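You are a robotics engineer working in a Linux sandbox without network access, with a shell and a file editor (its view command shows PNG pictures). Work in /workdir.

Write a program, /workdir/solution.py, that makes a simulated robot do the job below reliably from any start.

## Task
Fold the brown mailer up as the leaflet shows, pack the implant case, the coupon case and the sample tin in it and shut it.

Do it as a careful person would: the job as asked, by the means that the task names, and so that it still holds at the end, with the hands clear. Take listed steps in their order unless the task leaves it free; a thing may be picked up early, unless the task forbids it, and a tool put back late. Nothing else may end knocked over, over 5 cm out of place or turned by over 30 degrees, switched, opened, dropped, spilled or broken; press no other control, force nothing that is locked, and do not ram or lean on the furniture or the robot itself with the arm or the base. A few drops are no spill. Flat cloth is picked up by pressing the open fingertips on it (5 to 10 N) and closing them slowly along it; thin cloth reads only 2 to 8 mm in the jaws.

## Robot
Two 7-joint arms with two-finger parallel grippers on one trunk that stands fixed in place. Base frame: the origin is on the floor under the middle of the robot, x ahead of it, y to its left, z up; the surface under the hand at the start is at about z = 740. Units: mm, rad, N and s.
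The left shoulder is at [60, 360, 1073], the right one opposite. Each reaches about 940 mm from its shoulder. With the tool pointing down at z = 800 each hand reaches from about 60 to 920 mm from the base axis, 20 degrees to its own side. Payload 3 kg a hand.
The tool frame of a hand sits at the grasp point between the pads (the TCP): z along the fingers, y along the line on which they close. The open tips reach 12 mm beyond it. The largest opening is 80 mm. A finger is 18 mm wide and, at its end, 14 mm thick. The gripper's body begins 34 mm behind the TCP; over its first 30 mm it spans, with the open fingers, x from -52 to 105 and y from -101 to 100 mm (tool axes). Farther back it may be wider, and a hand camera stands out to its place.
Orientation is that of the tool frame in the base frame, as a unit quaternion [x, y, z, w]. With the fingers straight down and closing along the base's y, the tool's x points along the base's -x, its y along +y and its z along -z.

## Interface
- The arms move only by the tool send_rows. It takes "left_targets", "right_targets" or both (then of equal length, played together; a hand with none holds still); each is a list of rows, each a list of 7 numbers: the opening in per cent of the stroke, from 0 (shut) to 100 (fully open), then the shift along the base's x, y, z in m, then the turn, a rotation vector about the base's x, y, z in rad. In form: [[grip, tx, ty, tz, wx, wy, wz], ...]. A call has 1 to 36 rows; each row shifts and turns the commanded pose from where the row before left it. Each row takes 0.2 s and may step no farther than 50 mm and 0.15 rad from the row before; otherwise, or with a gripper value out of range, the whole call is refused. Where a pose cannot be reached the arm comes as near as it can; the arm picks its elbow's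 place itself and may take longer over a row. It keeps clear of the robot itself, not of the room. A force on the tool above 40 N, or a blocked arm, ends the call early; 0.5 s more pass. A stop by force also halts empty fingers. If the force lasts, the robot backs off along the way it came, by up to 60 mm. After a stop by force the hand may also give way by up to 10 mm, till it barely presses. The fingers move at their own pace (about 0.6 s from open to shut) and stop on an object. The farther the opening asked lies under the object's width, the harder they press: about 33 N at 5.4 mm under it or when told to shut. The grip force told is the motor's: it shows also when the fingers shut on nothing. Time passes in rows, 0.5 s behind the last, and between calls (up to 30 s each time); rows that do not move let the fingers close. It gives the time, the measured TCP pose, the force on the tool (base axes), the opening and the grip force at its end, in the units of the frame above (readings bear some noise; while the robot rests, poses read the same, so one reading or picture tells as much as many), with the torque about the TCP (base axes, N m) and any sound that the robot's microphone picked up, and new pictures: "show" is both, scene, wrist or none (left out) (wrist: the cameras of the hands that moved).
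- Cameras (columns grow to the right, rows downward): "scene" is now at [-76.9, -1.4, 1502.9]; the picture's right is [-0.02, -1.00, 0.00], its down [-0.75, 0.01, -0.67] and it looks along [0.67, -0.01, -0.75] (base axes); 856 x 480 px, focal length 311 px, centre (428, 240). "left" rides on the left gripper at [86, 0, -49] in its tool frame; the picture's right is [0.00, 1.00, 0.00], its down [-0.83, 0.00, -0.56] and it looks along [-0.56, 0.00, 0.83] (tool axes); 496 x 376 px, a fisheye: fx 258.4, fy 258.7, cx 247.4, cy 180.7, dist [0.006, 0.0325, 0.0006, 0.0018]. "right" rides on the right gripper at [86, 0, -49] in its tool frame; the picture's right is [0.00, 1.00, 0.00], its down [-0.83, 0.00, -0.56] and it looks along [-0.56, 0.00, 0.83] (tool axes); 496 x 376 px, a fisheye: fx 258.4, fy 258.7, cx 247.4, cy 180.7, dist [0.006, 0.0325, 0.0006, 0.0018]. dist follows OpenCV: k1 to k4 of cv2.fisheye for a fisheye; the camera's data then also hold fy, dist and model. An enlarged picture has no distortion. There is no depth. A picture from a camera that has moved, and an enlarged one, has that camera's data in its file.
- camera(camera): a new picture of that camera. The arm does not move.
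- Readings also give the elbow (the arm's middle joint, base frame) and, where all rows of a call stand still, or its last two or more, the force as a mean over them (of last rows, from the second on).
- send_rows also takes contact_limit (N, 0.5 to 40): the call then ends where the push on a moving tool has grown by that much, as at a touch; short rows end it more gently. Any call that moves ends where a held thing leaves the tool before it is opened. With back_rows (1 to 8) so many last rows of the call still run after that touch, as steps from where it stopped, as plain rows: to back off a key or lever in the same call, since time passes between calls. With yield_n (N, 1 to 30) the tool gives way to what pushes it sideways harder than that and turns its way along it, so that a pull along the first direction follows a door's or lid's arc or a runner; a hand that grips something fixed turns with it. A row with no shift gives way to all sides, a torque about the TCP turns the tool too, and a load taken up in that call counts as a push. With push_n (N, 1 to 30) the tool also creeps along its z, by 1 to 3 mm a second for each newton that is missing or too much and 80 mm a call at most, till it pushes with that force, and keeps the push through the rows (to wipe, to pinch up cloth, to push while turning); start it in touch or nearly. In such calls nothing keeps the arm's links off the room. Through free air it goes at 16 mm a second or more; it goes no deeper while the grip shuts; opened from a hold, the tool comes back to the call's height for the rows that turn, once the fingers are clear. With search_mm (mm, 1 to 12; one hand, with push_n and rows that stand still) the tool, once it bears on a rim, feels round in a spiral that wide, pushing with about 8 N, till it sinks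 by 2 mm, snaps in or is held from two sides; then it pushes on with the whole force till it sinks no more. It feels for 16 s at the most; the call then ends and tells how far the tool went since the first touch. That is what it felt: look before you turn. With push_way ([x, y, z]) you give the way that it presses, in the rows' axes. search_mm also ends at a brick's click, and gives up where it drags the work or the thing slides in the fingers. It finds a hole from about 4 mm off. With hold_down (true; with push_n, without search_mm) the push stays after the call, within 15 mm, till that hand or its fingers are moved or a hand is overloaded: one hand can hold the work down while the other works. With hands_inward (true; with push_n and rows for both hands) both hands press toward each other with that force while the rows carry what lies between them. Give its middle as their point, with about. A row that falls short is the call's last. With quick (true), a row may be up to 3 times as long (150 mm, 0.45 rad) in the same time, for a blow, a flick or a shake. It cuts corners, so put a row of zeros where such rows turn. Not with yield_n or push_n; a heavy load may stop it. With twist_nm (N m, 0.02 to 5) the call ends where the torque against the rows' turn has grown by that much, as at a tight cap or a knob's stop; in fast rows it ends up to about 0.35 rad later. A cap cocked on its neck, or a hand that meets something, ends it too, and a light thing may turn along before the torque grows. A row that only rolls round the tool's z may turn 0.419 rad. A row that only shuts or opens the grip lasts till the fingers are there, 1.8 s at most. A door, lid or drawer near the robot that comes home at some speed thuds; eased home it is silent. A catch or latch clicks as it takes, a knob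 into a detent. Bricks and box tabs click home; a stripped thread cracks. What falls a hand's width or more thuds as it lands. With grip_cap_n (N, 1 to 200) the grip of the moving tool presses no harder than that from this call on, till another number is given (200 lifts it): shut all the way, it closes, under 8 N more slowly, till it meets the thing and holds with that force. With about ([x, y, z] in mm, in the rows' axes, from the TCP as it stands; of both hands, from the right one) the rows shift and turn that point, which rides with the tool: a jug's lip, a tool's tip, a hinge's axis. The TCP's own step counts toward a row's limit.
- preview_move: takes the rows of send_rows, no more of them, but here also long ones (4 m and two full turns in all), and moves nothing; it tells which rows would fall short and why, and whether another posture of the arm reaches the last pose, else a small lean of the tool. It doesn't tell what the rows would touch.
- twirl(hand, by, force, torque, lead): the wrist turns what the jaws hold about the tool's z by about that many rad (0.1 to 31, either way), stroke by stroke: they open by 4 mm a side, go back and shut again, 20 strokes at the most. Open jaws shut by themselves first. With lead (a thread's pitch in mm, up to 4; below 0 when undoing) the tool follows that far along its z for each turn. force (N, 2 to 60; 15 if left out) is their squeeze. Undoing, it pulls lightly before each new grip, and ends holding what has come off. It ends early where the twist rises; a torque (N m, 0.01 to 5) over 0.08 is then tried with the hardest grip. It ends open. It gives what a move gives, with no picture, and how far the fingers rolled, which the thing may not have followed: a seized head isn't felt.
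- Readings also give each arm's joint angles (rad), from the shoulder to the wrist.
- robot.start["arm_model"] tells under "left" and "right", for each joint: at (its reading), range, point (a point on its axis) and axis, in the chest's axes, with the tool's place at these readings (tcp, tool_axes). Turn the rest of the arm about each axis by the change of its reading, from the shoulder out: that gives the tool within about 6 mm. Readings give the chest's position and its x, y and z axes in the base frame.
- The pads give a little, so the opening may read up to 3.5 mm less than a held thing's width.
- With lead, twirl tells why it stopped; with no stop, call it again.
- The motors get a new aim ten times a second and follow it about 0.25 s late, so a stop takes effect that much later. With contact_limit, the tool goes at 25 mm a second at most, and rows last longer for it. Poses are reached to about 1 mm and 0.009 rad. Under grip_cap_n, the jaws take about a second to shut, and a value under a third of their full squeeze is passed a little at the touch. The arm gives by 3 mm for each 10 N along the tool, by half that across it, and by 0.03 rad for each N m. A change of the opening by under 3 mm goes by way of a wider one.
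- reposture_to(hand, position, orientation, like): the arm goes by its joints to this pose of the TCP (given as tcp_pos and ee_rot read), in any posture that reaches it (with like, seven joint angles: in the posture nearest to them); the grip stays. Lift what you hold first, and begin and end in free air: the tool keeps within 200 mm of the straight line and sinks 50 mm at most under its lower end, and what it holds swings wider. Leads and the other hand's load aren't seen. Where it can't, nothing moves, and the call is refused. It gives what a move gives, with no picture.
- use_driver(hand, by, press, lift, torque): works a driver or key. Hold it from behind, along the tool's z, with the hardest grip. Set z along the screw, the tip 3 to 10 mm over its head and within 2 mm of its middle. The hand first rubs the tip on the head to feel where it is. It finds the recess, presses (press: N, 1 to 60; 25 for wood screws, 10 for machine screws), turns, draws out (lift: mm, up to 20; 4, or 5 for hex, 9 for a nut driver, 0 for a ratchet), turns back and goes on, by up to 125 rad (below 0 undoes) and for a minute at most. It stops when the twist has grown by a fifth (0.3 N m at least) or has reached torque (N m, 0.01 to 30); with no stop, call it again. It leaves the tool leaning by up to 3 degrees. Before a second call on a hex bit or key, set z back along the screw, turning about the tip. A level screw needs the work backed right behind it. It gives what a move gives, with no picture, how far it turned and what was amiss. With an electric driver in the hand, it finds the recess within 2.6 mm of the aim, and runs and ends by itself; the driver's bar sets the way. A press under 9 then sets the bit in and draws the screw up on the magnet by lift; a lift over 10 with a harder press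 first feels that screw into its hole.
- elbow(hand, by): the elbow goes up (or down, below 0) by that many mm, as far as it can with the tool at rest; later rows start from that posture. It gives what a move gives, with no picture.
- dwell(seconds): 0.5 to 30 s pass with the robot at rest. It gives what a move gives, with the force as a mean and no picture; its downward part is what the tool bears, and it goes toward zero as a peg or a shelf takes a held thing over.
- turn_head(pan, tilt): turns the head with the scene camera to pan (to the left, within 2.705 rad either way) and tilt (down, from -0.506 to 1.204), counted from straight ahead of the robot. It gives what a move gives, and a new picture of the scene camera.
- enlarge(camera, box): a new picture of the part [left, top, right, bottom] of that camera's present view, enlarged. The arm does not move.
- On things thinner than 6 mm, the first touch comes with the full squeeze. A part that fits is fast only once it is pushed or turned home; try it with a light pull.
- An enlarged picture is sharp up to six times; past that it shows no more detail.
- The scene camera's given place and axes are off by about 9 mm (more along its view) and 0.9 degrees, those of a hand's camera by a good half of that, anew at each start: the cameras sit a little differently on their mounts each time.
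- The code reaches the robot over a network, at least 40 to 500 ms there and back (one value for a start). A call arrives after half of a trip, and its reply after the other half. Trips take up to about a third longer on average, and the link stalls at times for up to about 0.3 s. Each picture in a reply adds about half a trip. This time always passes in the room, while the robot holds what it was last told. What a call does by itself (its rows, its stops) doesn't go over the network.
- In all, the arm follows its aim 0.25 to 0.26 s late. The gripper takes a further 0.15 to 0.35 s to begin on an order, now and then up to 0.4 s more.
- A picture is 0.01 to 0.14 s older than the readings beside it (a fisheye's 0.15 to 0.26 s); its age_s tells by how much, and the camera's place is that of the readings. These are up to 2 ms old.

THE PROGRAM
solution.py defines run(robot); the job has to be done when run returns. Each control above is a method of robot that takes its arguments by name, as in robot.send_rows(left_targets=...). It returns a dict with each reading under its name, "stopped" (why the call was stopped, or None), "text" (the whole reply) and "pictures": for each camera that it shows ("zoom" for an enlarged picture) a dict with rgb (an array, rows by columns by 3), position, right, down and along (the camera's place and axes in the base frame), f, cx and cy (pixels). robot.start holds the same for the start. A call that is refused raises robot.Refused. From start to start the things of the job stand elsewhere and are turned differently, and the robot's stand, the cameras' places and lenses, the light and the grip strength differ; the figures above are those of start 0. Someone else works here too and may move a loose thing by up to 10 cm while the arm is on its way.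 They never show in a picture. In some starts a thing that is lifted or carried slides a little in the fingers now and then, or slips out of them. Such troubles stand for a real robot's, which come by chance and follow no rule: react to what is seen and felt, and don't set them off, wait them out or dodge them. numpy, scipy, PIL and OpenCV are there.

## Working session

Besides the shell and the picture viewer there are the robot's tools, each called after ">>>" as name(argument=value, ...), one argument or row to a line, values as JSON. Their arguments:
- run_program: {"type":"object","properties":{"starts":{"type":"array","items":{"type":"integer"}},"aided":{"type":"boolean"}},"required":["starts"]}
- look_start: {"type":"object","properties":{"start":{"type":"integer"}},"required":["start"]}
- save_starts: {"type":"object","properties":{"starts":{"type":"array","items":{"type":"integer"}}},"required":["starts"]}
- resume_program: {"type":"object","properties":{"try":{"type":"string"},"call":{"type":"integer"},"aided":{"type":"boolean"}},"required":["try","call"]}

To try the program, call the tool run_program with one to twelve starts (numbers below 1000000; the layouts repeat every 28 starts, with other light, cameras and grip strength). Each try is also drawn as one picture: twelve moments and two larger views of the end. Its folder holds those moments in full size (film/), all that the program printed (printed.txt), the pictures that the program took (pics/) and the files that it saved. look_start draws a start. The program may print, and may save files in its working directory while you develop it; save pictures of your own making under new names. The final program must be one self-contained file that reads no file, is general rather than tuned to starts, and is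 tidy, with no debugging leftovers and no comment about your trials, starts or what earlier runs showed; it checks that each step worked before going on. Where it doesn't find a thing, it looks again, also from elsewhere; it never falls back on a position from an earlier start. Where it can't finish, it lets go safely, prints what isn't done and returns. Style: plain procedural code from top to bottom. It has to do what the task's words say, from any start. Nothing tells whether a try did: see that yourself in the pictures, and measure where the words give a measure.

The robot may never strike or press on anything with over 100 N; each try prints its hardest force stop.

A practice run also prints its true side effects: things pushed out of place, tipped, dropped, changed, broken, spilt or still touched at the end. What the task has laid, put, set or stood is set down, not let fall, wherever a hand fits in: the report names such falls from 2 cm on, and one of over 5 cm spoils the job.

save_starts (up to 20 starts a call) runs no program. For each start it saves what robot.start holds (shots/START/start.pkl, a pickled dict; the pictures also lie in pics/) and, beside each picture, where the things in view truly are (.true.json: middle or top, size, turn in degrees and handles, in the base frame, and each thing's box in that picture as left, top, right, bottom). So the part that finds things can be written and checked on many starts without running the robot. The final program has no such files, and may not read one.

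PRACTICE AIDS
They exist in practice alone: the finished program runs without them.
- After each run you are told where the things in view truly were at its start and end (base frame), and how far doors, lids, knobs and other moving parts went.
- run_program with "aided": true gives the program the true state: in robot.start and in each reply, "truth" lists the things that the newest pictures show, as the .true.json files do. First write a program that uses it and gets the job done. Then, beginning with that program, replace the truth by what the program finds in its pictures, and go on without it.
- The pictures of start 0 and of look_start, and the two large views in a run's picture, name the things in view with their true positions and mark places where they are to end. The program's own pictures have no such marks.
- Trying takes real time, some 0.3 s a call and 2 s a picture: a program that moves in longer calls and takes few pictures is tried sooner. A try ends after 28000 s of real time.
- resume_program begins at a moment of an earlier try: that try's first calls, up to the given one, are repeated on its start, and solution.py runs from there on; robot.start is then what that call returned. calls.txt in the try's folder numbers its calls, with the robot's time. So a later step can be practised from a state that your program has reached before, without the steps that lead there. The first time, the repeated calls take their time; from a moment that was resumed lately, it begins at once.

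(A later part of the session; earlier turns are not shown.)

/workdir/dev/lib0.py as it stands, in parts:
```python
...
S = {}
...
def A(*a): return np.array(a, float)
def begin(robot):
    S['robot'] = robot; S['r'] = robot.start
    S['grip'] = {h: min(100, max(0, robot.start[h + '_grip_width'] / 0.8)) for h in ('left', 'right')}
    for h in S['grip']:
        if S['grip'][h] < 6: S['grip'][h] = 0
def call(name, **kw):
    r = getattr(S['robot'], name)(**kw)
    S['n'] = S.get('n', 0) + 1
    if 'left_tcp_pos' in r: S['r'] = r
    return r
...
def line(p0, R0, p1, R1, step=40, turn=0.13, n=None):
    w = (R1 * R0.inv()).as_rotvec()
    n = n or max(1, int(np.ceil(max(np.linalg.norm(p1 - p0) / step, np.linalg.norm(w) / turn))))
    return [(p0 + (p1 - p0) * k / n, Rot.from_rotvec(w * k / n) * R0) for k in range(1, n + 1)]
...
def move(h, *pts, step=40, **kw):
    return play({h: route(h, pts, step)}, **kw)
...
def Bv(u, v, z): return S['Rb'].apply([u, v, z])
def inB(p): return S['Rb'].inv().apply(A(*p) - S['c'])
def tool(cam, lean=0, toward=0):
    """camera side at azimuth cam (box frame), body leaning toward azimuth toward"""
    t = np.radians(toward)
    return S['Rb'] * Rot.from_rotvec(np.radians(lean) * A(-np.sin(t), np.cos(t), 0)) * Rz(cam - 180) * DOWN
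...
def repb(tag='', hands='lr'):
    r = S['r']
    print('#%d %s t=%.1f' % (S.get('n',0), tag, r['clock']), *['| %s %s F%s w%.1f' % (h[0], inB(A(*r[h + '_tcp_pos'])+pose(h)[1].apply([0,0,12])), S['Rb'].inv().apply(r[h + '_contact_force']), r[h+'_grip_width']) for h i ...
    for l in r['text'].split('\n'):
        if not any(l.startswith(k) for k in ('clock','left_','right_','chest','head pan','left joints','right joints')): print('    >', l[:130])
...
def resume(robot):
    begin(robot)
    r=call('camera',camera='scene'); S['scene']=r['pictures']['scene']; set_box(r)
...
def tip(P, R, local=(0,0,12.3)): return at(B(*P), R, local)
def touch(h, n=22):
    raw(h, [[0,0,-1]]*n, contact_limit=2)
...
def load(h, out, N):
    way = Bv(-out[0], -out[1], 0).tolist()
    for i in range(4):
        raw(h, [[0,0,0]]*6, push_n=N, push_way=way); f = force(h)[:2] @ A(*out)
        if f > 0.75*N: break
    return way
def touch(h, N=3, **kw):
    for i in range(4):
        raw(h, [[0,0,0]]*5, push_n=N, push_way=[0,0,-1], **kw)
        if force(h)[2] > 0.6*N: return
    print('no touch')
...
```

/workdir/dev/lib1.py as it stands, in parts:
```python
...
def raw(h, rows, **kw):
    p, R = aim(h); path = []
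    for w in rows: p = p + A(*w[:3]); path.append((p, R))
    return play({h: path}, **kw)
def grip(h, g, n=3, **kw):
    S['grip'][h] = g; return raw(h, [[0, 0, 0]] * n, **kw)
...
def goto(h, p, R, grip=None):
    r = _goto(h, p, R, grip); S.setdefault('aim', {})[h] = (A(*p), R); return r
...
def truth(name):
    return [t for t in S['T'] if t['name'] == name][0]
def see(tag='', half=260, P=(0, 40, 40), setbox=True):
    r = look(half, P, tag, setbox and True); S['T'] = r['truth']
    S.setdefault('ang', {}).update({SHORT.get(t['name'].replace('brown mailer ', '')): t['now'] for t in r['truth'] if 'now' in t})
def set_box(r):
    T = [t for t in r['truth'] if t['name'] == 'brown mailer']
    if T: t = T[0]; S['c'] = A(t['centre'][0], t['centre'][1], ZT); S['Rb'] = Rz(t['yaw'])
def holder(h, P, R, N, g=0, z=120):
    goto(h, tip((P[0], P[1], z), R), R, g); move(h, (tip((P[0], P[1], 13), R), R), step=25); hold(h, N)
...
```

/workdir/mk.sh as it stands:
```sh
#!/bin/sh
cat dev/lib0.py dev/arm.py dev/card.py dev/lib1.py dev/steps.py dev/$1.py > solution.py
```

View /workdir/pics/m.png

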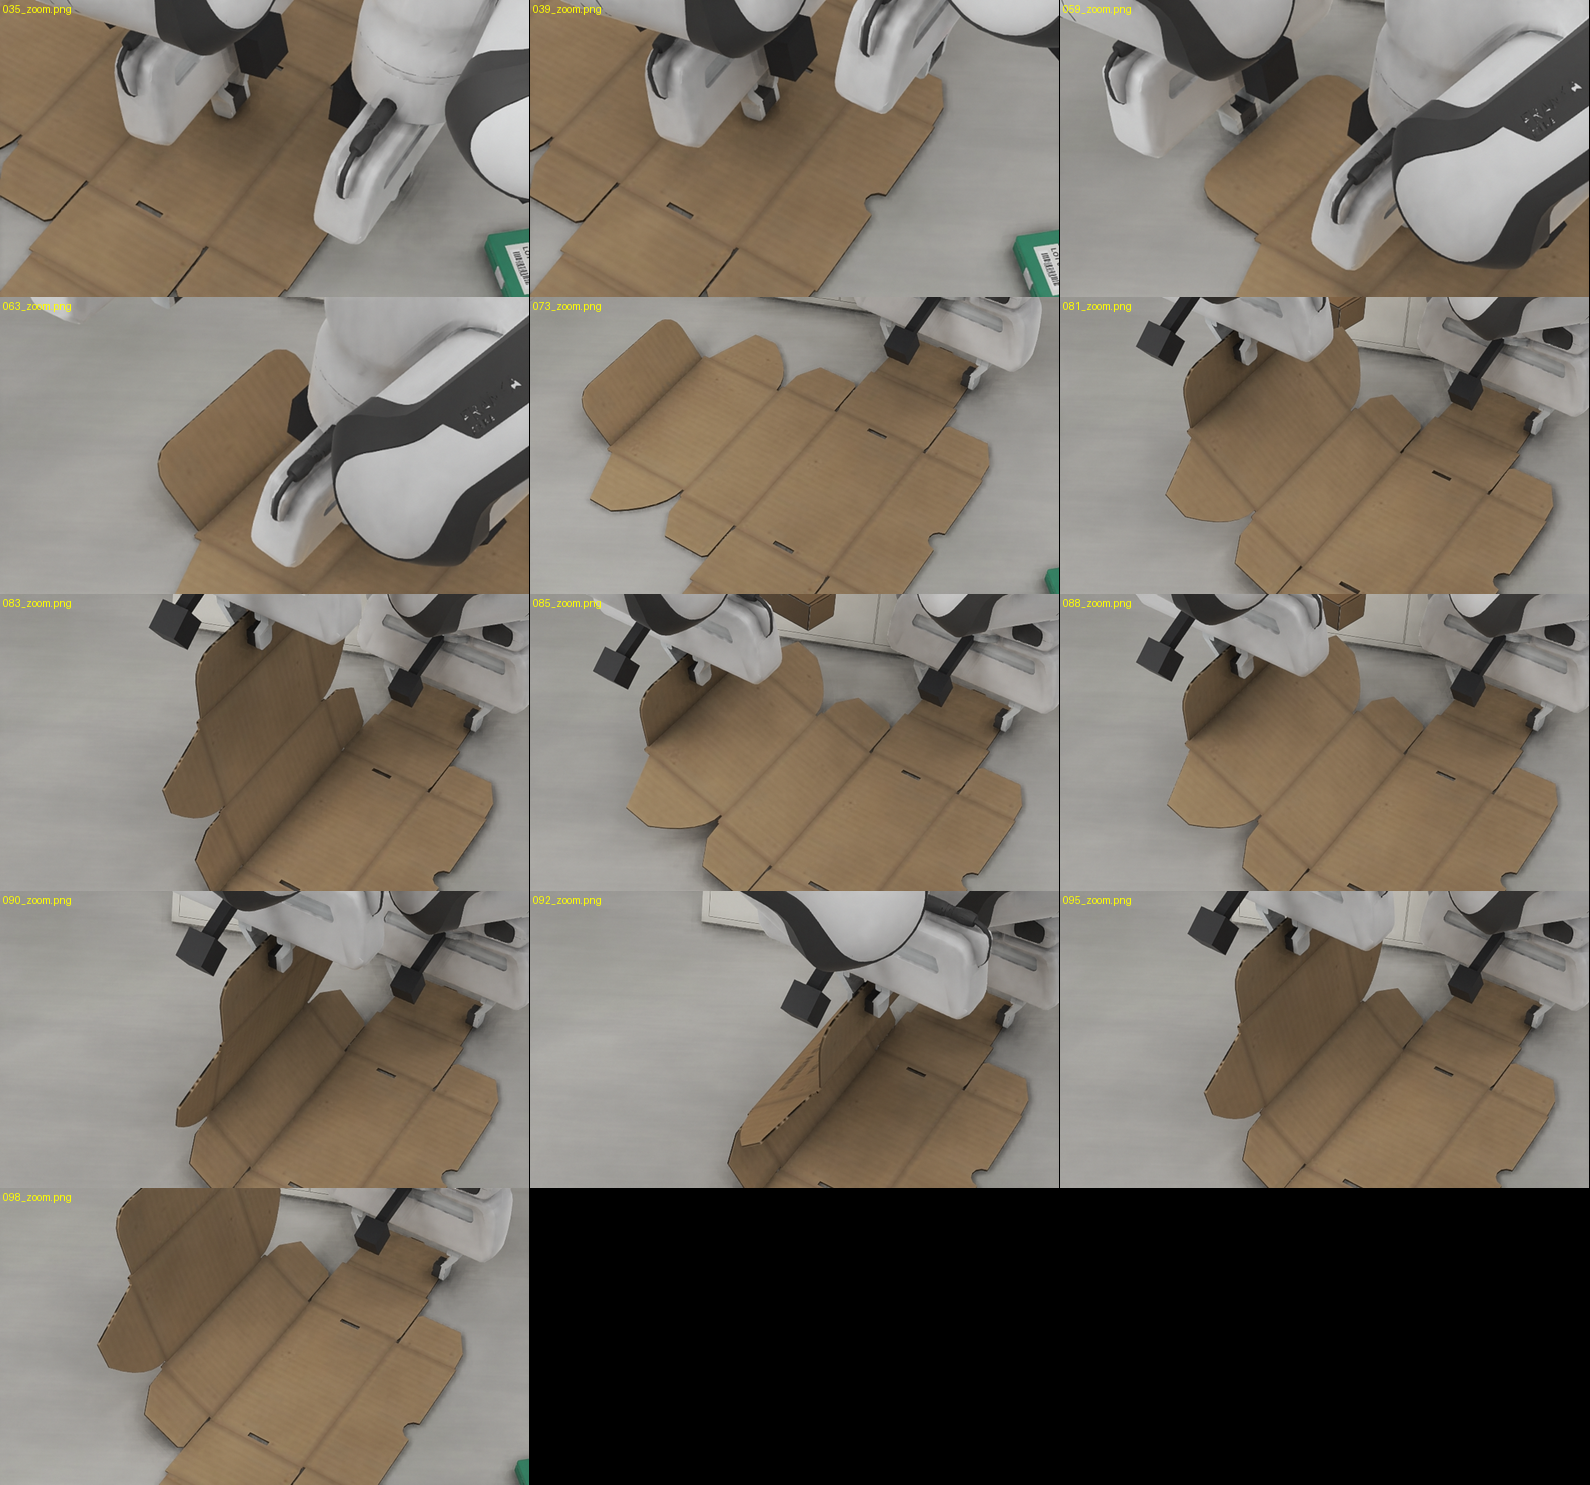

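```bash
cd /workdir; python3 mont.py 2 2 1.0 3-8
```

```text
(1712, 1440) 6
```

View /workdir/pics/m.png

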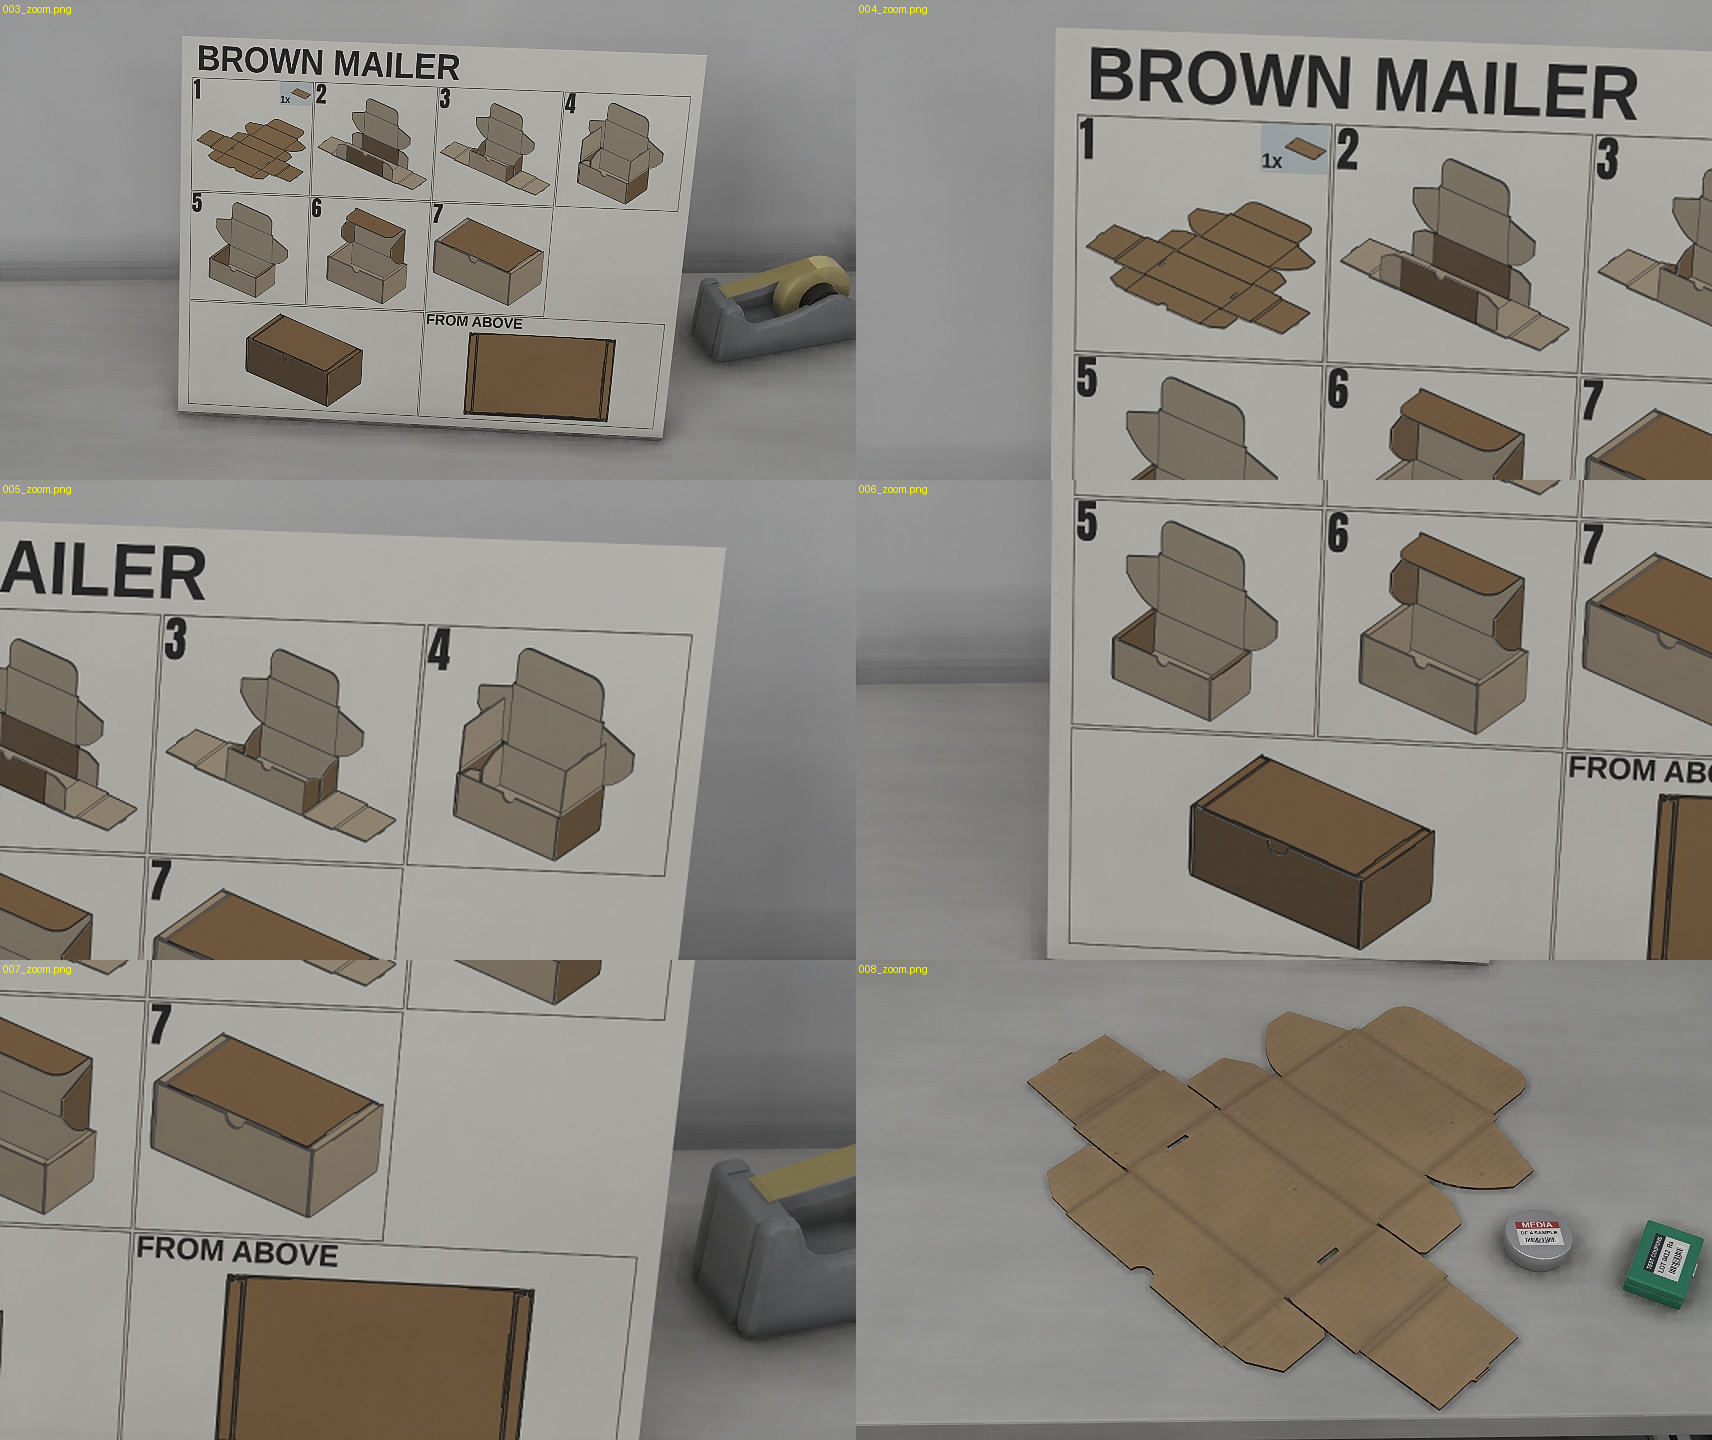

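```bash
cd /workdir
cat > dev/e20.py <<'E'
def pad(az, cam, lean, w):
    R = tool(cam, lean, az); o = Bv(np.cos(np.radians(az)), np.sin(np.radians(az)), 0)
    s = np.sign(R.apply([0, 1, 0]) @ o)
    return R, (0, s * w / 2, 12.3)
def pad_lift(h, az, cam, hinge, L, side, N, degs, lean=4, gap=4):
    o = A(np.cos(np.radians(az)), np.sin(np.radians(az))); s = A(-o[1], o[0]) * side
    def W(r, z, w=80):
        R, loc = pad(az, cam, lean, w); return tip((*(o * (hinge + r) + s), z), R, loc), R
    goto(h, *W(L + gap, 100), 100); move(h, W(L + gap, 9), step=25); touch(h, 2); repb('touch', h[0])
    raw(h, [[0, 0, 0.6]])
    grip(h, 0, 6, grip_cap_n=N); repb('closed'); print('   ff', S['r'][h + '_finger_force'])
    last = 0
    for d in degs:
        th = np.radians(np.linspace(last, d, int((d - last) * L / 57.3 / 4) + 2)); last = d
        raw(h, [Bv(*(o * L * (np.cos(b) - np.cos(a))), L * (np.sin(b) - np.sin(a))) for a, b in zip(th, th[1:])]); repb('lift %d' % d); see('', 160, (*(o * hinge), 20), False)
def run(robot):
    begin(robot); set_box(robot.start); S['T']=robot.start['truth']
    for n in ('implant case','coupon case','sample tin'): print(n, inB(truth(n)['centre']))
    holder('left',(30,22),tool(90,25,90),25)
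    pad_lift('right',-90,0,51.5,69,30,5,(12,35))
    grip('right',100,4,grip_cap_n=200); raw('right',[Bv(0,-10,0),[0,0,30],[0,0,30]]); see('free')
E
./mk.sh e20
```

```text
(no output)
```

>>> run_program(
  starts=[1],
  aided=true,
)

```text
start 1: the program crashed; ended at 13 s after 7 calls; force stops 0; side effects: lab box is still touched; picture: runs/030_start1/film.png
truly, at the start (base frame, mm): brown mailer middle [415.0, 44.0, 741.0], turned -87.0 degrees; implant case middle [334.0, 316.0, 749.0], turned 72.0 degrees; brown mailer inside top [419.0, 45.0, 743.0], turned -87.0 degrees; coupon case middle [433.0, -270.0, 748.0], turned 51.0 degrees; sample tin middle [537.0, -147.0, 749.0], turned -161.0 degrees; brown mailer right inner wall middle [425.0, -158.0, 741.0], turned to -0.0 degrees (shut 90.0, open 0.0); brown mailer right wall top middle [424.0, -121.0, 741.0], turned to -0.0 degrees (shut 90.0, open 0.0); brown mailer right back ear middle [505.0, -64.0, 741.0], turned to 0.0 degrees (shut 90.0, open 0.0); brown mailer right outer wall middle [422.0, -83.0, 741.0], turned to -0.0 degrees (shut 90.0, open 0.0); brown mailer right lid wing middle [590.0, -54.0, 741.0], turned to 0.0 degrees (shut 90.0, open 0.0); brown mailer left lid wing middle [579.0, 160.0, 741.0], turned to 0.0 degrees (shut 90.0, open 0.0); brown mailer left back ear middle [494.0, 161.0, 741.0], turned to 0.0 degrees (shut 90.0, open 0.0); brown mailer right front ear middle [336.0, -72.0, 741.0], turned to -0.0 degrees (shut 90.0, open 0.0); brown mailer tuck flap middle [666.0, 57.0, 741.0], turned to -0.0 degrees (shut 90.0, open 0.0); brown mailer lid middle [585.0, 53.0, 741.0], turned to -0.0 degrees (shut 90.0, open 0.0); brown mailer left inner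 wall middle [405.0, 247.0, 741.0], turned to -0.0 degrees (shut 90.0, open 0.0)
truly, at the end (base frame, mm): brown mailer middle [415.0, 44.0, 741.0], turned -87.0 degrees; implant case middle [334.0, 316.0, 749.0], turned 72.0 degrees; brown mailer inside top [419.0, 45.0, 743.0], turned -87.0 degrees; coupon case middle [433.0, -270.0, 748.0], turned 51.0 degrees; sample tin middle [537.0, -147.0, 749.0], turned -161.0 degrees; brown mailer back wall middle [501.0, 49.0, 741.0], turned to 0.0 degrees (shut 90.0, open 0.0); brown mailer right back ear middle [505.0, -64.0, 741.0], turned to 0.0 degrees (shut 90.0, open 0.0); brown mailer right outer wall middle [422.0, -84.0, 741.0], turned to 0.0 degrees (shut 90.0, open 0.0); brown mailer front wall middle [330.0, 40.0, 742.0], turned to -0.0 degrees (shut 90.0, open 0.0); brown mailer right wall top middle [424.0, -121.0, 742.0], turned to -0.0 degrees (shut 90.0, open 0.0); brown mailer right front ear middle [337.0, -72.0, 742.0], turned to 0.0 degrees (shut 90.0, open 0.0); brown mailer lid middle [586.0, 53.0, 742.0], turned to -0.0 degrees (shut 90.0, open 0.0); brown mailer left back ear middle [494.0, 161.0, 742.0], turned to 0.0 degrees (shut 90.0, open 0.0); brown mailer left outer wall middle [409.0, 172.0, 742.0], turned to 0.0 degrees (shut 90.0, open 0.0); brown mailer right lid wing middle [590.0, -54.0, 742.0], turned to 0.0 degrees (shut 90.0, open 0.0); brown mailer right inner wall middle [426.0, -158.0, 742.0], turned to -0.0 degrees (shut 90.0, open 0.0)
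truly, parts that move: brown mailer right inner wall turns from 90 (shut) to 0 (open) degrees: -0 at the start, -0 to -0 on the way, -0 at the end; brown mailer right wall top turns from 90 (shut) to 0 (open) degrees: -0 at the start, -0 to -0 on the way, -0 at the end; brown mailer right back ear turns from 90 (shut) to 0 (open) degrees: 0 at the start, 0 to 0 on the way, 0 at the end; brown mailer right outer wall turns from 90 (shut) to 0 (open) degrees: -0 at the start, -0 to -0 on the way, 0 at the end; brown mailer right lid wing turns from 90 (shut) to 0 (open) degrees: 0 at the start, 0 to 0 on the way, 0 at the end; brown mailer left lid wing turns from 90 (shut) to 0 (open) degrees: 0 at the start, 0 to 0 on the way, 0 at the end; brown mailer left back ear turns from 90 (shut) to 0 (open) degrees: 0 at the start, 0 to 0 on the way, 0 at the end; brown mailer right front ear turns from 90 (shut) to 0 (open) degrees: -0 at the start, -0 to -0 on the way, 0 at the end
implant case [-275.9  -66.7    9. ]
coupon case [314.5   1.5   8. ]
sample tin [197.1 111.8   9. ]
Traceback (most recent call last):
  File "solution.py", line 341, in run
    pad_lift('right',-90,0,51.5,69,30,5,(12,35))
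    ~~~~~~~~^^^^^^^^^^^^^^^^^^^^^^^^^^^^^^^^^^^^
  File "solution.py", line 330, in pad_lift
    goto(h, *W(L + gap, 100), 100); move(h, W(L + gap, 9), step=25); touch(h, 2); repb('touch', h[0])
    ~~~~^^^^^^^^^^^^^^^^^^^^^^^^^^
  File "solution.py", line 272, in goto
    r = _goto(h, p, R, grip); S.setdefault('aim', {})[h] = (A(*p), R); return r
  File "solution.py", line 196, in goto
    r = call('reposture_to', hand=h, position=[float(x) for x in p], orientation=R.as_quat().tolist(), like=q.tolist())
  File "solution.py", line 13, in call
    r = getattr(S['robot'], name)(**kw)
Refused: it found no way there; nothing moved
```

```bash
cd /workdir; sed -i "s/holder('left',(30,22),tool(90,25,90),25)/holder('left',(-70,0),tool(180,25,180),25,100)/; s/51.5,69,30,5,(12,35)/51.5,69,45,5,(12,35)/" dev/e20.py; ./mk.sh e20
```

```text
(no output)
```

>>> run_program(
  starts=[1],
  aided=true,
)

```text
start 1: the program ran to its end; ended at 38 s after 21 calls; force stops 0; side effects: lab box is still touched; lab box front is still touched; lab box back is still touched; picture: runs/031_start1/film.png
truly, at the start (base frame, mm): brown mailer middle [415.0, 44.0, 741.0], turned -87.0 degrees; implant case middle [334.0, 316.0, 749.0], turned 72.0 degrees; brown mailer inside top [419.0, 45.0, 743.0], turned -87.0 degrees; coupon case middle [433.0, -270.0, 748.0], turned 51.0 degrees; sample tin middle [537.0, -147.0, 749.0], turned -161.0 degrees; brown mailer right inner wall middle [425.0, -158.0, 741.0], turned to -0.0 degrees (shut 90.0, open 0.0); brown mailer right wall top middle [424.0, -121.0, 741.0], turned to -0.0 degrees (shut 90.0, open 0.0); brown mailer right back ear middle [505.0, -64.0, 741.0], turned to 0.0 degrees (shut 90.0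, open 0.0); brown mailer right outer wall middle [422.0, -83.0, 741.0], turned to -0.0 degrees (shut 90.0, open 0.0); brown mailer right lid wing middle [590.0, -54.0, 741.0], turned to 0.0 degrees (shut 90.0, open 0.0); brown mailer left lid wing middle [579.0, 160.0, 741.0], turned to 0.0 degrees (shut 90.0, open 0.0); brown mailer left back ear middle [494.0, 161.0, 741.0], turned to 0.0 degrees (shut 90.0, open 0.0); brown mailer right front ear middle [336.0, -72.0, 741.0], turned to -0.0 degrees (shut 90.0, open 0.0); brown mailer tuck flap middle [666.0, 57.0, 741.0], turned to -0.0 degrees (shut 90.0, open 0.0); brown mailer lid middle [585.0, 53.0, 741.0], turned to -0.0 degrees (shut 90.0, open 0.0); brown mailer left inner wall middle [405.0, 247.0, 741.0], turned to -0.0 degrees (shut 90.0, open 0.0)
truly, at the end (base frame, mm): brown mailer middle [419.0, 45.0, 741.0], turned -86.0 degrees; implant case middle [334.0, 316.0, 749.0], turned 72.0 degrees; brown mailer inside top [423.0, 45.0, 743.0], turned -86.0 degrees; coupon case middle [433.0, -270.0, 748.0], turned 51.0 degrees; sample tin middle [537.0, -147.0, 749.0], turned -161.0 degrees; brown mailer left outer wall middle [410.0, 173.0, 742.0], turned to 0.1 degrees (shut 90.0, open 0.0); brown mailer left wall top middle [408.0, 211.0, 742.0], turned to -0.0 degrees (shut 90.0, open 0.0); brown mailer left back ear middle [496.0, 163.0, 742.0], turned to 0.1 degrees (shut 90.0, open 0.0); brown mailer left front ear middle [327.0, 152.0, 742.0], turned to 0.1 degrees (shut 90.0, open 0.0); brown mailer front wall middle [333.0, 40.0, 742.0], turned to 0.7 degrees (shut 90.0, open 0.0); brown mailer back wall middle [505.0, 51.0, 742.0], turned to 0.0 degrees (shut 90.0, open 0.0); brown mailer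 left inner wall middle [405.0, 248.0, 742.0], turned to -0.0 degrees (shut 90.0, open 0.0); brown mailer right front ear middle [342.0, -73.0, 742.0], turned to 0.0 degrees (shut 90.0, open 0.0); brown mailer right outer wall middle [427.0, -83.0, 742.0], turned to 0.0 degrees (shut 90.0, open 0.0); brown mailer left lid wing middle [581.0, 164.0, 741.0], turned to 0.0 degrees (shut 90.0, open 0.0); brown mailer lid middle [589.0, 57.0, 742.0], turned to -0.0 degrees (shut 90.0, open 0.0)
truly, parts that move: brown mailer right inner wall turns from 90 (shut) to 0 (open) degrees: -0 at the start, -0 to -0 on the way, -0 at the end; brown mailer right wall top turns from 90 (shut) to 0 (open) degrees: -0 at the start, -0 to -0 on the way, -0 at the end; brown mailer right back ear turns from 90 (shut) to 0 (open) degrees: 0 at the start, 0 to 0 on the way, -0 at the end; brown mailer right outer wall turns from 90 (shut) to 0 (open) degrees: -0 at the start, -0 to -0 on the way, 0 at the end; brown mailer right lid wing turns from 90 (shut) to 0 (open) degrees: 0 at the start, 0 to 0 on the way, 0 at the end; brown mailer left lid wing turns from 90 (shut) to 0 (open) degrees: 0 at the start, 0 to 0 on the way, 0 at the end; brown mailer left back ear turns from 90 (shut) to 0 (open) degrees: 0 at the start, 0 to 0.1 on the way, 0.1 at the end; brown mailer right front ear turns from 90 (shut) to 0 (open) degrees: -0 at the start, -0 to -0 on the way, 0 at the end
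implant case [-275.9  -66.7    9. ]
coupon case [314.5   1.5   8. ]
sample tin [197.1 111.8   9. ]
no touch
#12 touch t=22.1 | r [ 47.3 -85.7   4.3] F[ 0.8 -0.5  0. ] w80.1
#14 closed t=29.7 | l [-73.1   3.3   6.6] F[-0.9  0.8 25. ] w79.9 | r [ 47.4 -89.8   3.1] F[ 0.7 -6.1  0.1] w50.3
   ff 3.1
#15 lift 12 t=31.7 | l [-73.1   3.4   6.6] F[-0.5  1.4 24.5] w79.8 | r [ 46.9 -84.9  19.2] F[-1.2  0.3  0.3] w31.3
     #16 ang: F=1 box [-0.8  4.   1. ] yaw -86 tilt 0
#17 lift 35 t=34.0 | l [-73.1   3.2   6.6] F[ 0.1  0.8 24.4] w79.8 | r [ 47.3 -71.9  44.9] F[ 0.3  0.2 -0.8] w0.1
     #18 ang: F=1 box [-0.8  4.   1. ] yaw -86 tilt 0
    free #21 ang: F=1 box [-0.8  4.   1. ] yaw -86 tilt 0
```

```bash
cd /workdir; cat > dev/e21.py <<'E'
def run(robot):
    resume(robot); S['grip']={'left':100,'right':100}; h='right'
    def st(tag):
        r=call('camera',camera='scene'); t=[t for t in r['truth'] if t['name']=='brown mailer front wall']; b=[t for t in r['truth'] if t['name']=='brown mailer']
        repb(tag); print('      ff',S['r'][h+'_finger_force'], [x['now'] for x in t], [inB(x['centre']) for x in b])
    st('start')
    for g in (94,90,86):
        grip(h,g,3,grip_cap_n=4); st('g%d'%g)
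    grip(h,0,1,grip_cap_n=4); st('shut')
    for i in range(6):
        raw(h,[[0,0,1]]); st('up')
E
./mk.sh e21
```

```text
(no output)
```

>>> resume_program(
  try="031_start1",
  call=12,
  aided=true,
)

```text
start 1: the program ran to its end; ended at 44 s after 22 calls; force stops 0; side effects: lab box is still touched; lab box front is still touched; lab box back is still touched; picture: runs/032_start1/film.png
truly, at the start (base frame, mm): brown mailer middle [415.0, 44.0, 741.0], turned -87.0 degrees; implant case middle [334.0, 316.0, 749.0], turned 72.0 degrees; brown mailer inside top [419.0, 45.0, 743.0], turned -87.0 degrees; coupon case middle [433.0, -270.0, 748.0], turned 51.0 degrees; sample tin middle [537.0, -147.0, 749.0], turned -161.0 degrees; brown mailer right inner wall middle [425.0, -158.0, 741.0], turned to -0.0 degrees (shut 90.0, open 0.0); brown mailer right wall top middle [424.0, -121.0, 741.0], turned to -0.0 degrees (shut 90.0, open 0.0); brown mailer right back ear middle [505.0, -64.0, 741.0], turned to 0.0 degrees (shut 90.0, open 0.0); brown mailer right outer wall middle [422.0, -83.0, 741.0], turned to -0.0 degrees (shut 90.0, open 0.0); brown mailer right lid wing middle [590.0, -54.0, 741.0], turned to 0.0 degrees (shut 90.0, open 0.0); brown mailer left lid wing middle [579.0, 160.0, 741.0], turned to 0.0 degrees (shut 90.0, open 0.0); brown mailer left back ear middle [494.0, 161.0, 741.0], turned to 0.0 degrees (shut 90.0, open 0.0); brown mailer right front ear middle [336.0, -72.0, 741.0], turned to -0.0 degrees (shut 90.0, open 0.0); brown mailer tuck flap middle [666.0, 57.0, 741.0], turned to -0.0 degrees (shut 90.0, open 0.0); brown mailer lid middle [585.0, 53.0, 741.0], turned to -0.0 degrees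 (shut 90.0, open 0.0); brown mailer left inner wall middle [405.0, 247.0, 741.0], turned to -0.0 degrees (shut 90.0, open 0.0)
truly, at the end (base frame, mm): brown mailer middle [419.0, 45.0, 741.0], turned -86.0 degrees; implant case middle [334.0, 316.0, 749.0], turned 72.0 degrees; brown mailer inside top [423.0, 46.0, 743.0], turned -86.0 degrees; coupon case middle [433.0, -270.0, 748.0], turned 51.0 degrees; sample tin middle [537.0, -147.0, 749.0], turned -161.0 degrees; brown mailer front wall middle [334.0, 39.0, 742.0], turned to 0.7 degrees (shut 90.0, open 0.0); brown mailer left outer wall middle [410.0, 173.0, 742.0], turned to 0.1 degrees (shut 90.0, open 0.0); brown mailer right front ear middle [343.0, -73.0, 742.0], turned to 0.0 degrees (shut 90.0, open 0.0); brown mailer left wall top middle [407.0, 211.0, 742.0], turned to -0.0 degrees (shut 90.0, open 0.0); brown mailer left back ear middle [495.0, 164.0, 742.0], turned to 0.0 degrees (shut 90.0, open 0.0); brown mailer left front ear middle [327.0, 152.0, 742.0], turned to 0.1 degrees (shut 90.0, open 0.0); brown mailer back wall middle [505.0, 51.0, 742.0], turned to 0.0 degrees (shut 90.0, open 0.0); brown mailer right outer wall middle [428.0, -82.0, 742.0], turned to 0.0 degrees (shut 90.0, open 0.0); brown mailer left inner wall middle [405.0, 248.0, 742.0], turned to -0.0 degrees (shut 90.0, open 0.0); brown mailer right wall top middle [431.0, -120.0, 742.0], turned to -0.0 degrees (shut 90.0, open 0.0); brown mailer left lid wing middle [581.0, 164.0, 742.0], turned to 0.0 degrees (shut 90.0, open 0.0)
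truly, parts that move: brown mailer right inner wall turns from 90 (shut) to 0 (open) degrees: -0 at the start, -0 to -0 on the way, -0 at the end; brown mailer right wall top turns from 90 (shut) to 0 (open) degrees: -0 at the start, -0 to -0 on the way, -0 at the end; brown mailer right back ear turns from 90 (shut) to 0 (open) degrees: 0 at the start, 0 to 0 on the way, -0 at the end; brown mailer right outer wall turns from 90 (shut) to 0 (open) degrees: -0 at the start, -0 to -0 on the way, 0 at the end; brown mailer right lid wing turns from 90 (shut) to 0 (open) degrees: 0 at the start, 0 to 0 on the way, 0 at the end; brown mailer left lid wing turns from 90 (shut) to 0 (open) degrees: 0 at the start, 0 to 0 on the way, 0 at the end; brown mailer left back ear turns from 90 (shut) to 0 (open) degrees: 0 at the start, 0 to 0 on the way, 0 at the end; brown mailer right front ear turns from 90 (shut) to 0 (open) degrees: -0 at the start, -0 to -0 on the way, 0 at the end
#2 start t=22.0 | l [-72.6   1.1   6.8] F[-0.6 -3.3 24.2] w79.8 | r [ 47.1 -86.1   3.9] F[-0.8  0.2  2.5] w80.1
      ff 0.2 [0.0] [array([0., 0., 1.])]
#4 g94 t=24.7 | l [-72.6   1.1   6.8] F[-1.1 -4.7 26.3] w79.8 | r [ 47.5 -86.7   3.7] F[ 0.1 -0.9  0.2] w74.7
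      ff 0.1 [0.0] [array([0., 0., 1.])]
#6 g90 t=26.2 | l [-72.6   1.1   6.8] F[ 0.4 -2.9 25.2] w79.8 | r [ 47.6 -86.    4.1] F[0.3 0.2 0.3] w71.9
      ff 0.1 [0.0] [array([0., 0., 1.])]
#8 g86 t=28.9 | l [-72.6   1.1   6.8] F[-0.8 -3.7 25.2] w79.8 | r [ 47.  -85.8   4. ] F[0.4 0.5 1. ] w70.9
      ff 0.0 [0.0] [array([0., 0., 1.])]
#10 shut t=34.7 | l [-72.9   2.6   6.4] F[-1.  -0.1 24.1] w79.8 | r [ 47.4 -88.9   2.9] F[ 2.1 -6.6  0.8] w54.4
      ff 3.0 [0.0] [array([-0.8,  3. ,  1. ])]
#12 up t=37.2 | l [-73.1   3.2   6.4] F[-1.2  1.  23.2] w79.9 | r [ 47.  -88.8   4.3] F[ 0.9 -6.9  0.8] w51.3
      ff 3.3 [1.0] [array([-0.8,  4. ,  1. ])]
#14 up t=38.2 | l [-73.2   3.3   6.6] F[ 0.3  1.4 24.4] w79.9 | r [ 47.1 -88.6   4.8] F[-0.3 -6.8 -1. ] w51.4
      ff 3.5 [1.4] [array([-0.7,  5. ,  1. ])]
#16 up t=40.4 | l [-73.1   3.3   6.6] F[-0.1  1.7 23.9] w79.9 | r [ 46.5 -86.6   7.6] F[-0.7  0.   0.7] w43.9
      ff 0.1 [0.8] [array([-0.8,  4. ,  1. ])]
#18 up t=41.5 | l [-73.1   3.3   6.6] F[-0.4  0.9 23.2] w79.9 | r [ 46.6 -86.    8.5] F[-0.1 -0.3 -0.7] w31.6
      ff 0.1 [0.7] [array([-0.8,  4. ,  1. ])]
#20 up t=42.9 | l [-73.1   3.1   6.6] F[-0.6  2.3 25.2] w79.9 | r [ 46.7 -86.7   9.8] F[-0.7 -0.5  0. ] w10.7
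      ff 0.0 [0.7] [array([-0.8,  4. ,  1. ])]
#22 up t=44.0 | l [-73.1   3.1   6.6] F[ 0.   0.5 24. ] w79.9 | r [ 46.9 -87.   11.3] F[-0.2  0.1  1.1] w0.2
      ff 7.3 [0.7] [array([-0.8,  4. ,  1. ])]
```

```bash
cd /workdir; python3 - <<'E'
from PIL import Image, ImageDraw
W=Image.new('RGB',(4*428,4*300))
for k in range(14):
    im=Image.open(f'shots/{k}/pics/000_scene.png').convert('RGB').crop((170,120,684,480)).resize((428,300),Image.LANCZOS)
    ImageDraw.Draw(im).text((3,3),str(k),fill=(255,255,0))
    W.paste(im,(428*(k%4),300*(k//4)))
W.save('pics/m.png')
E
```

```text
(no output)
```

View /workdir/pics/m.png

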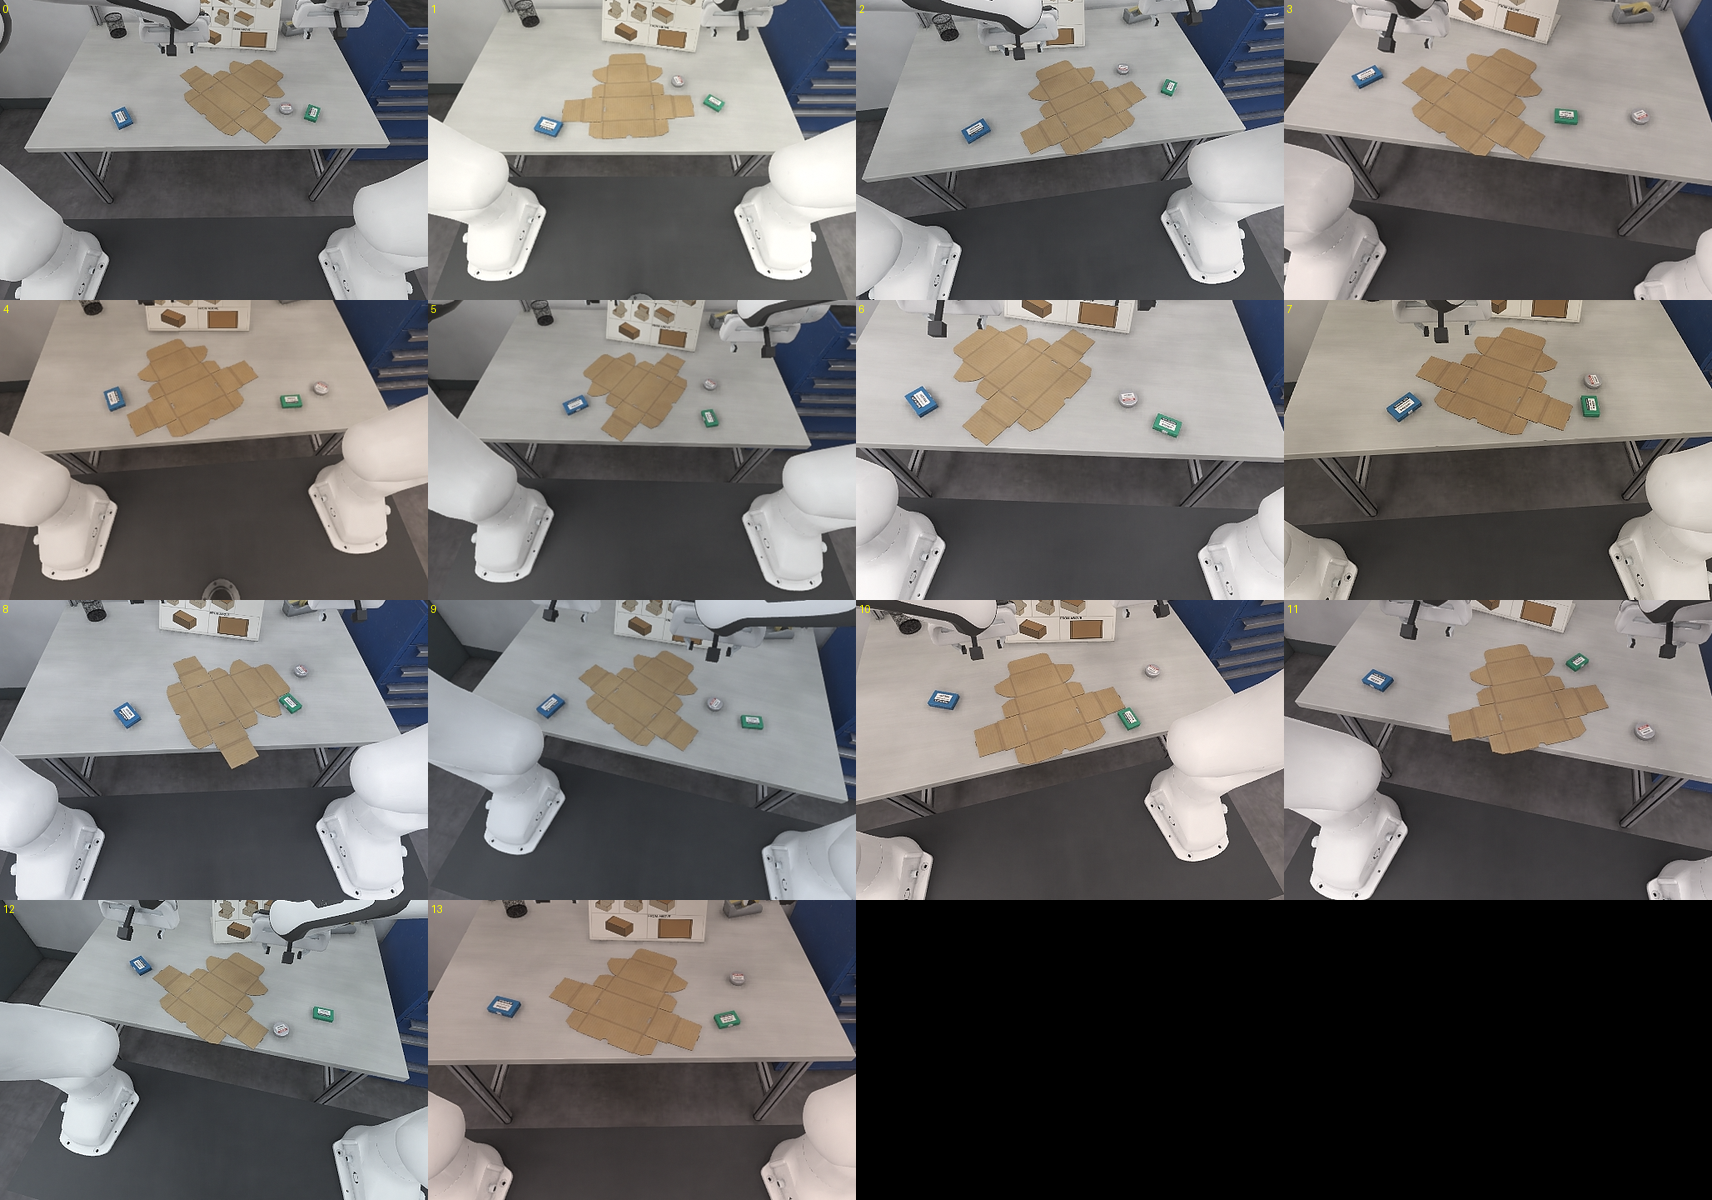

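```bash
cd /workdir; cat > dev/rectall.py <<'E'
import pickle, numpy as np, cv2
from PIL import Image, ImageDraw
W=Image.new('RGB',(4*440,4*300))
for k in range(14):
    s=pickle.load(open(f'shots/{k}/start.pkl','rb')); p=s['pictures']['scene']
    X,Y=np.meshgrid(np.arange(1000,-50,-3.5),np.arange(770,-770,-3.5),indexing='ij')
    d=np.stack([X,Y,740+0*X],-1)-np.array(p['position'])
    z=d@np.array(p['along']); u=p['cx']+p['f']*(d@np.array(p['right']))/z; v=p['cy']+p['f']*(d@np.array(p['down']))/z
    im=Image.fromarray(cv2.remap(p['rgb'],u.astype('f4'),v.astype('f4'),cv2.INTER_LINEAR)); D=ImageDraw.Draw(im)
    for x in (100,200,300,400,800): D.line([(0,(1000-x)/3.5),(12,(1000-x)/3.5)],fill=(255,0,0)); D.line([(214,(1000-x)/3.5),(226,(1000-x)/3.5)],fill=(255,0,0)); D.text((14,(1000-x)/3.5-5),str(x),fill=(255,0,0))
    D.text((3,3),str(k),fill=(255,255,0)); W.paste(im,(440*(k%4),300*(k//4)))
    print(k,np.round(p['position']),s['head pan, tilt'] if 'head pan, tilt' in s else '',round(p['f']))
W.save('pics/m.png')
E
python3 dev/rectall.py
```

```text
0 [-7.700e+01 -1.000e+00  1.503e+03] [-0.016, 0.843] 311
1 [ -84.   -0. 1493.] [0.0, 0.958] 298
2 [ -82.  -12. 1498.] [-0.148, 0.904] 306
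3 [ -80.   10. 1499.] [0.12, 0.888] 383
4 [ -87.   -6. 1490.] [-0.08, 0.995] 309
5 [ -83.    2. 1495.] [0.031, 0.935] 288
6 [ -84.    3. 1494.] [0.035, 0.949] 392
7 [ -82.   -6. 1496.] [-0.068, 0.918] 397
8 [ -82.   -4. 1496.] [-0.044, 0.92] 330
9 [ -87.   19. 1493.] [0.244, 0.958] 315
10 [ -87.  -19. 1493.] [-0.244, 0.958] 329
11 [ -84.   18. 1496.] [0.216, 0.92] 375
12 [ -84.   18. 1496.] [0.216, 0.93] 308
13 [-7.9e+01 -1.0e+00  1.5e+03] [-0.012, 0.88] 384
```

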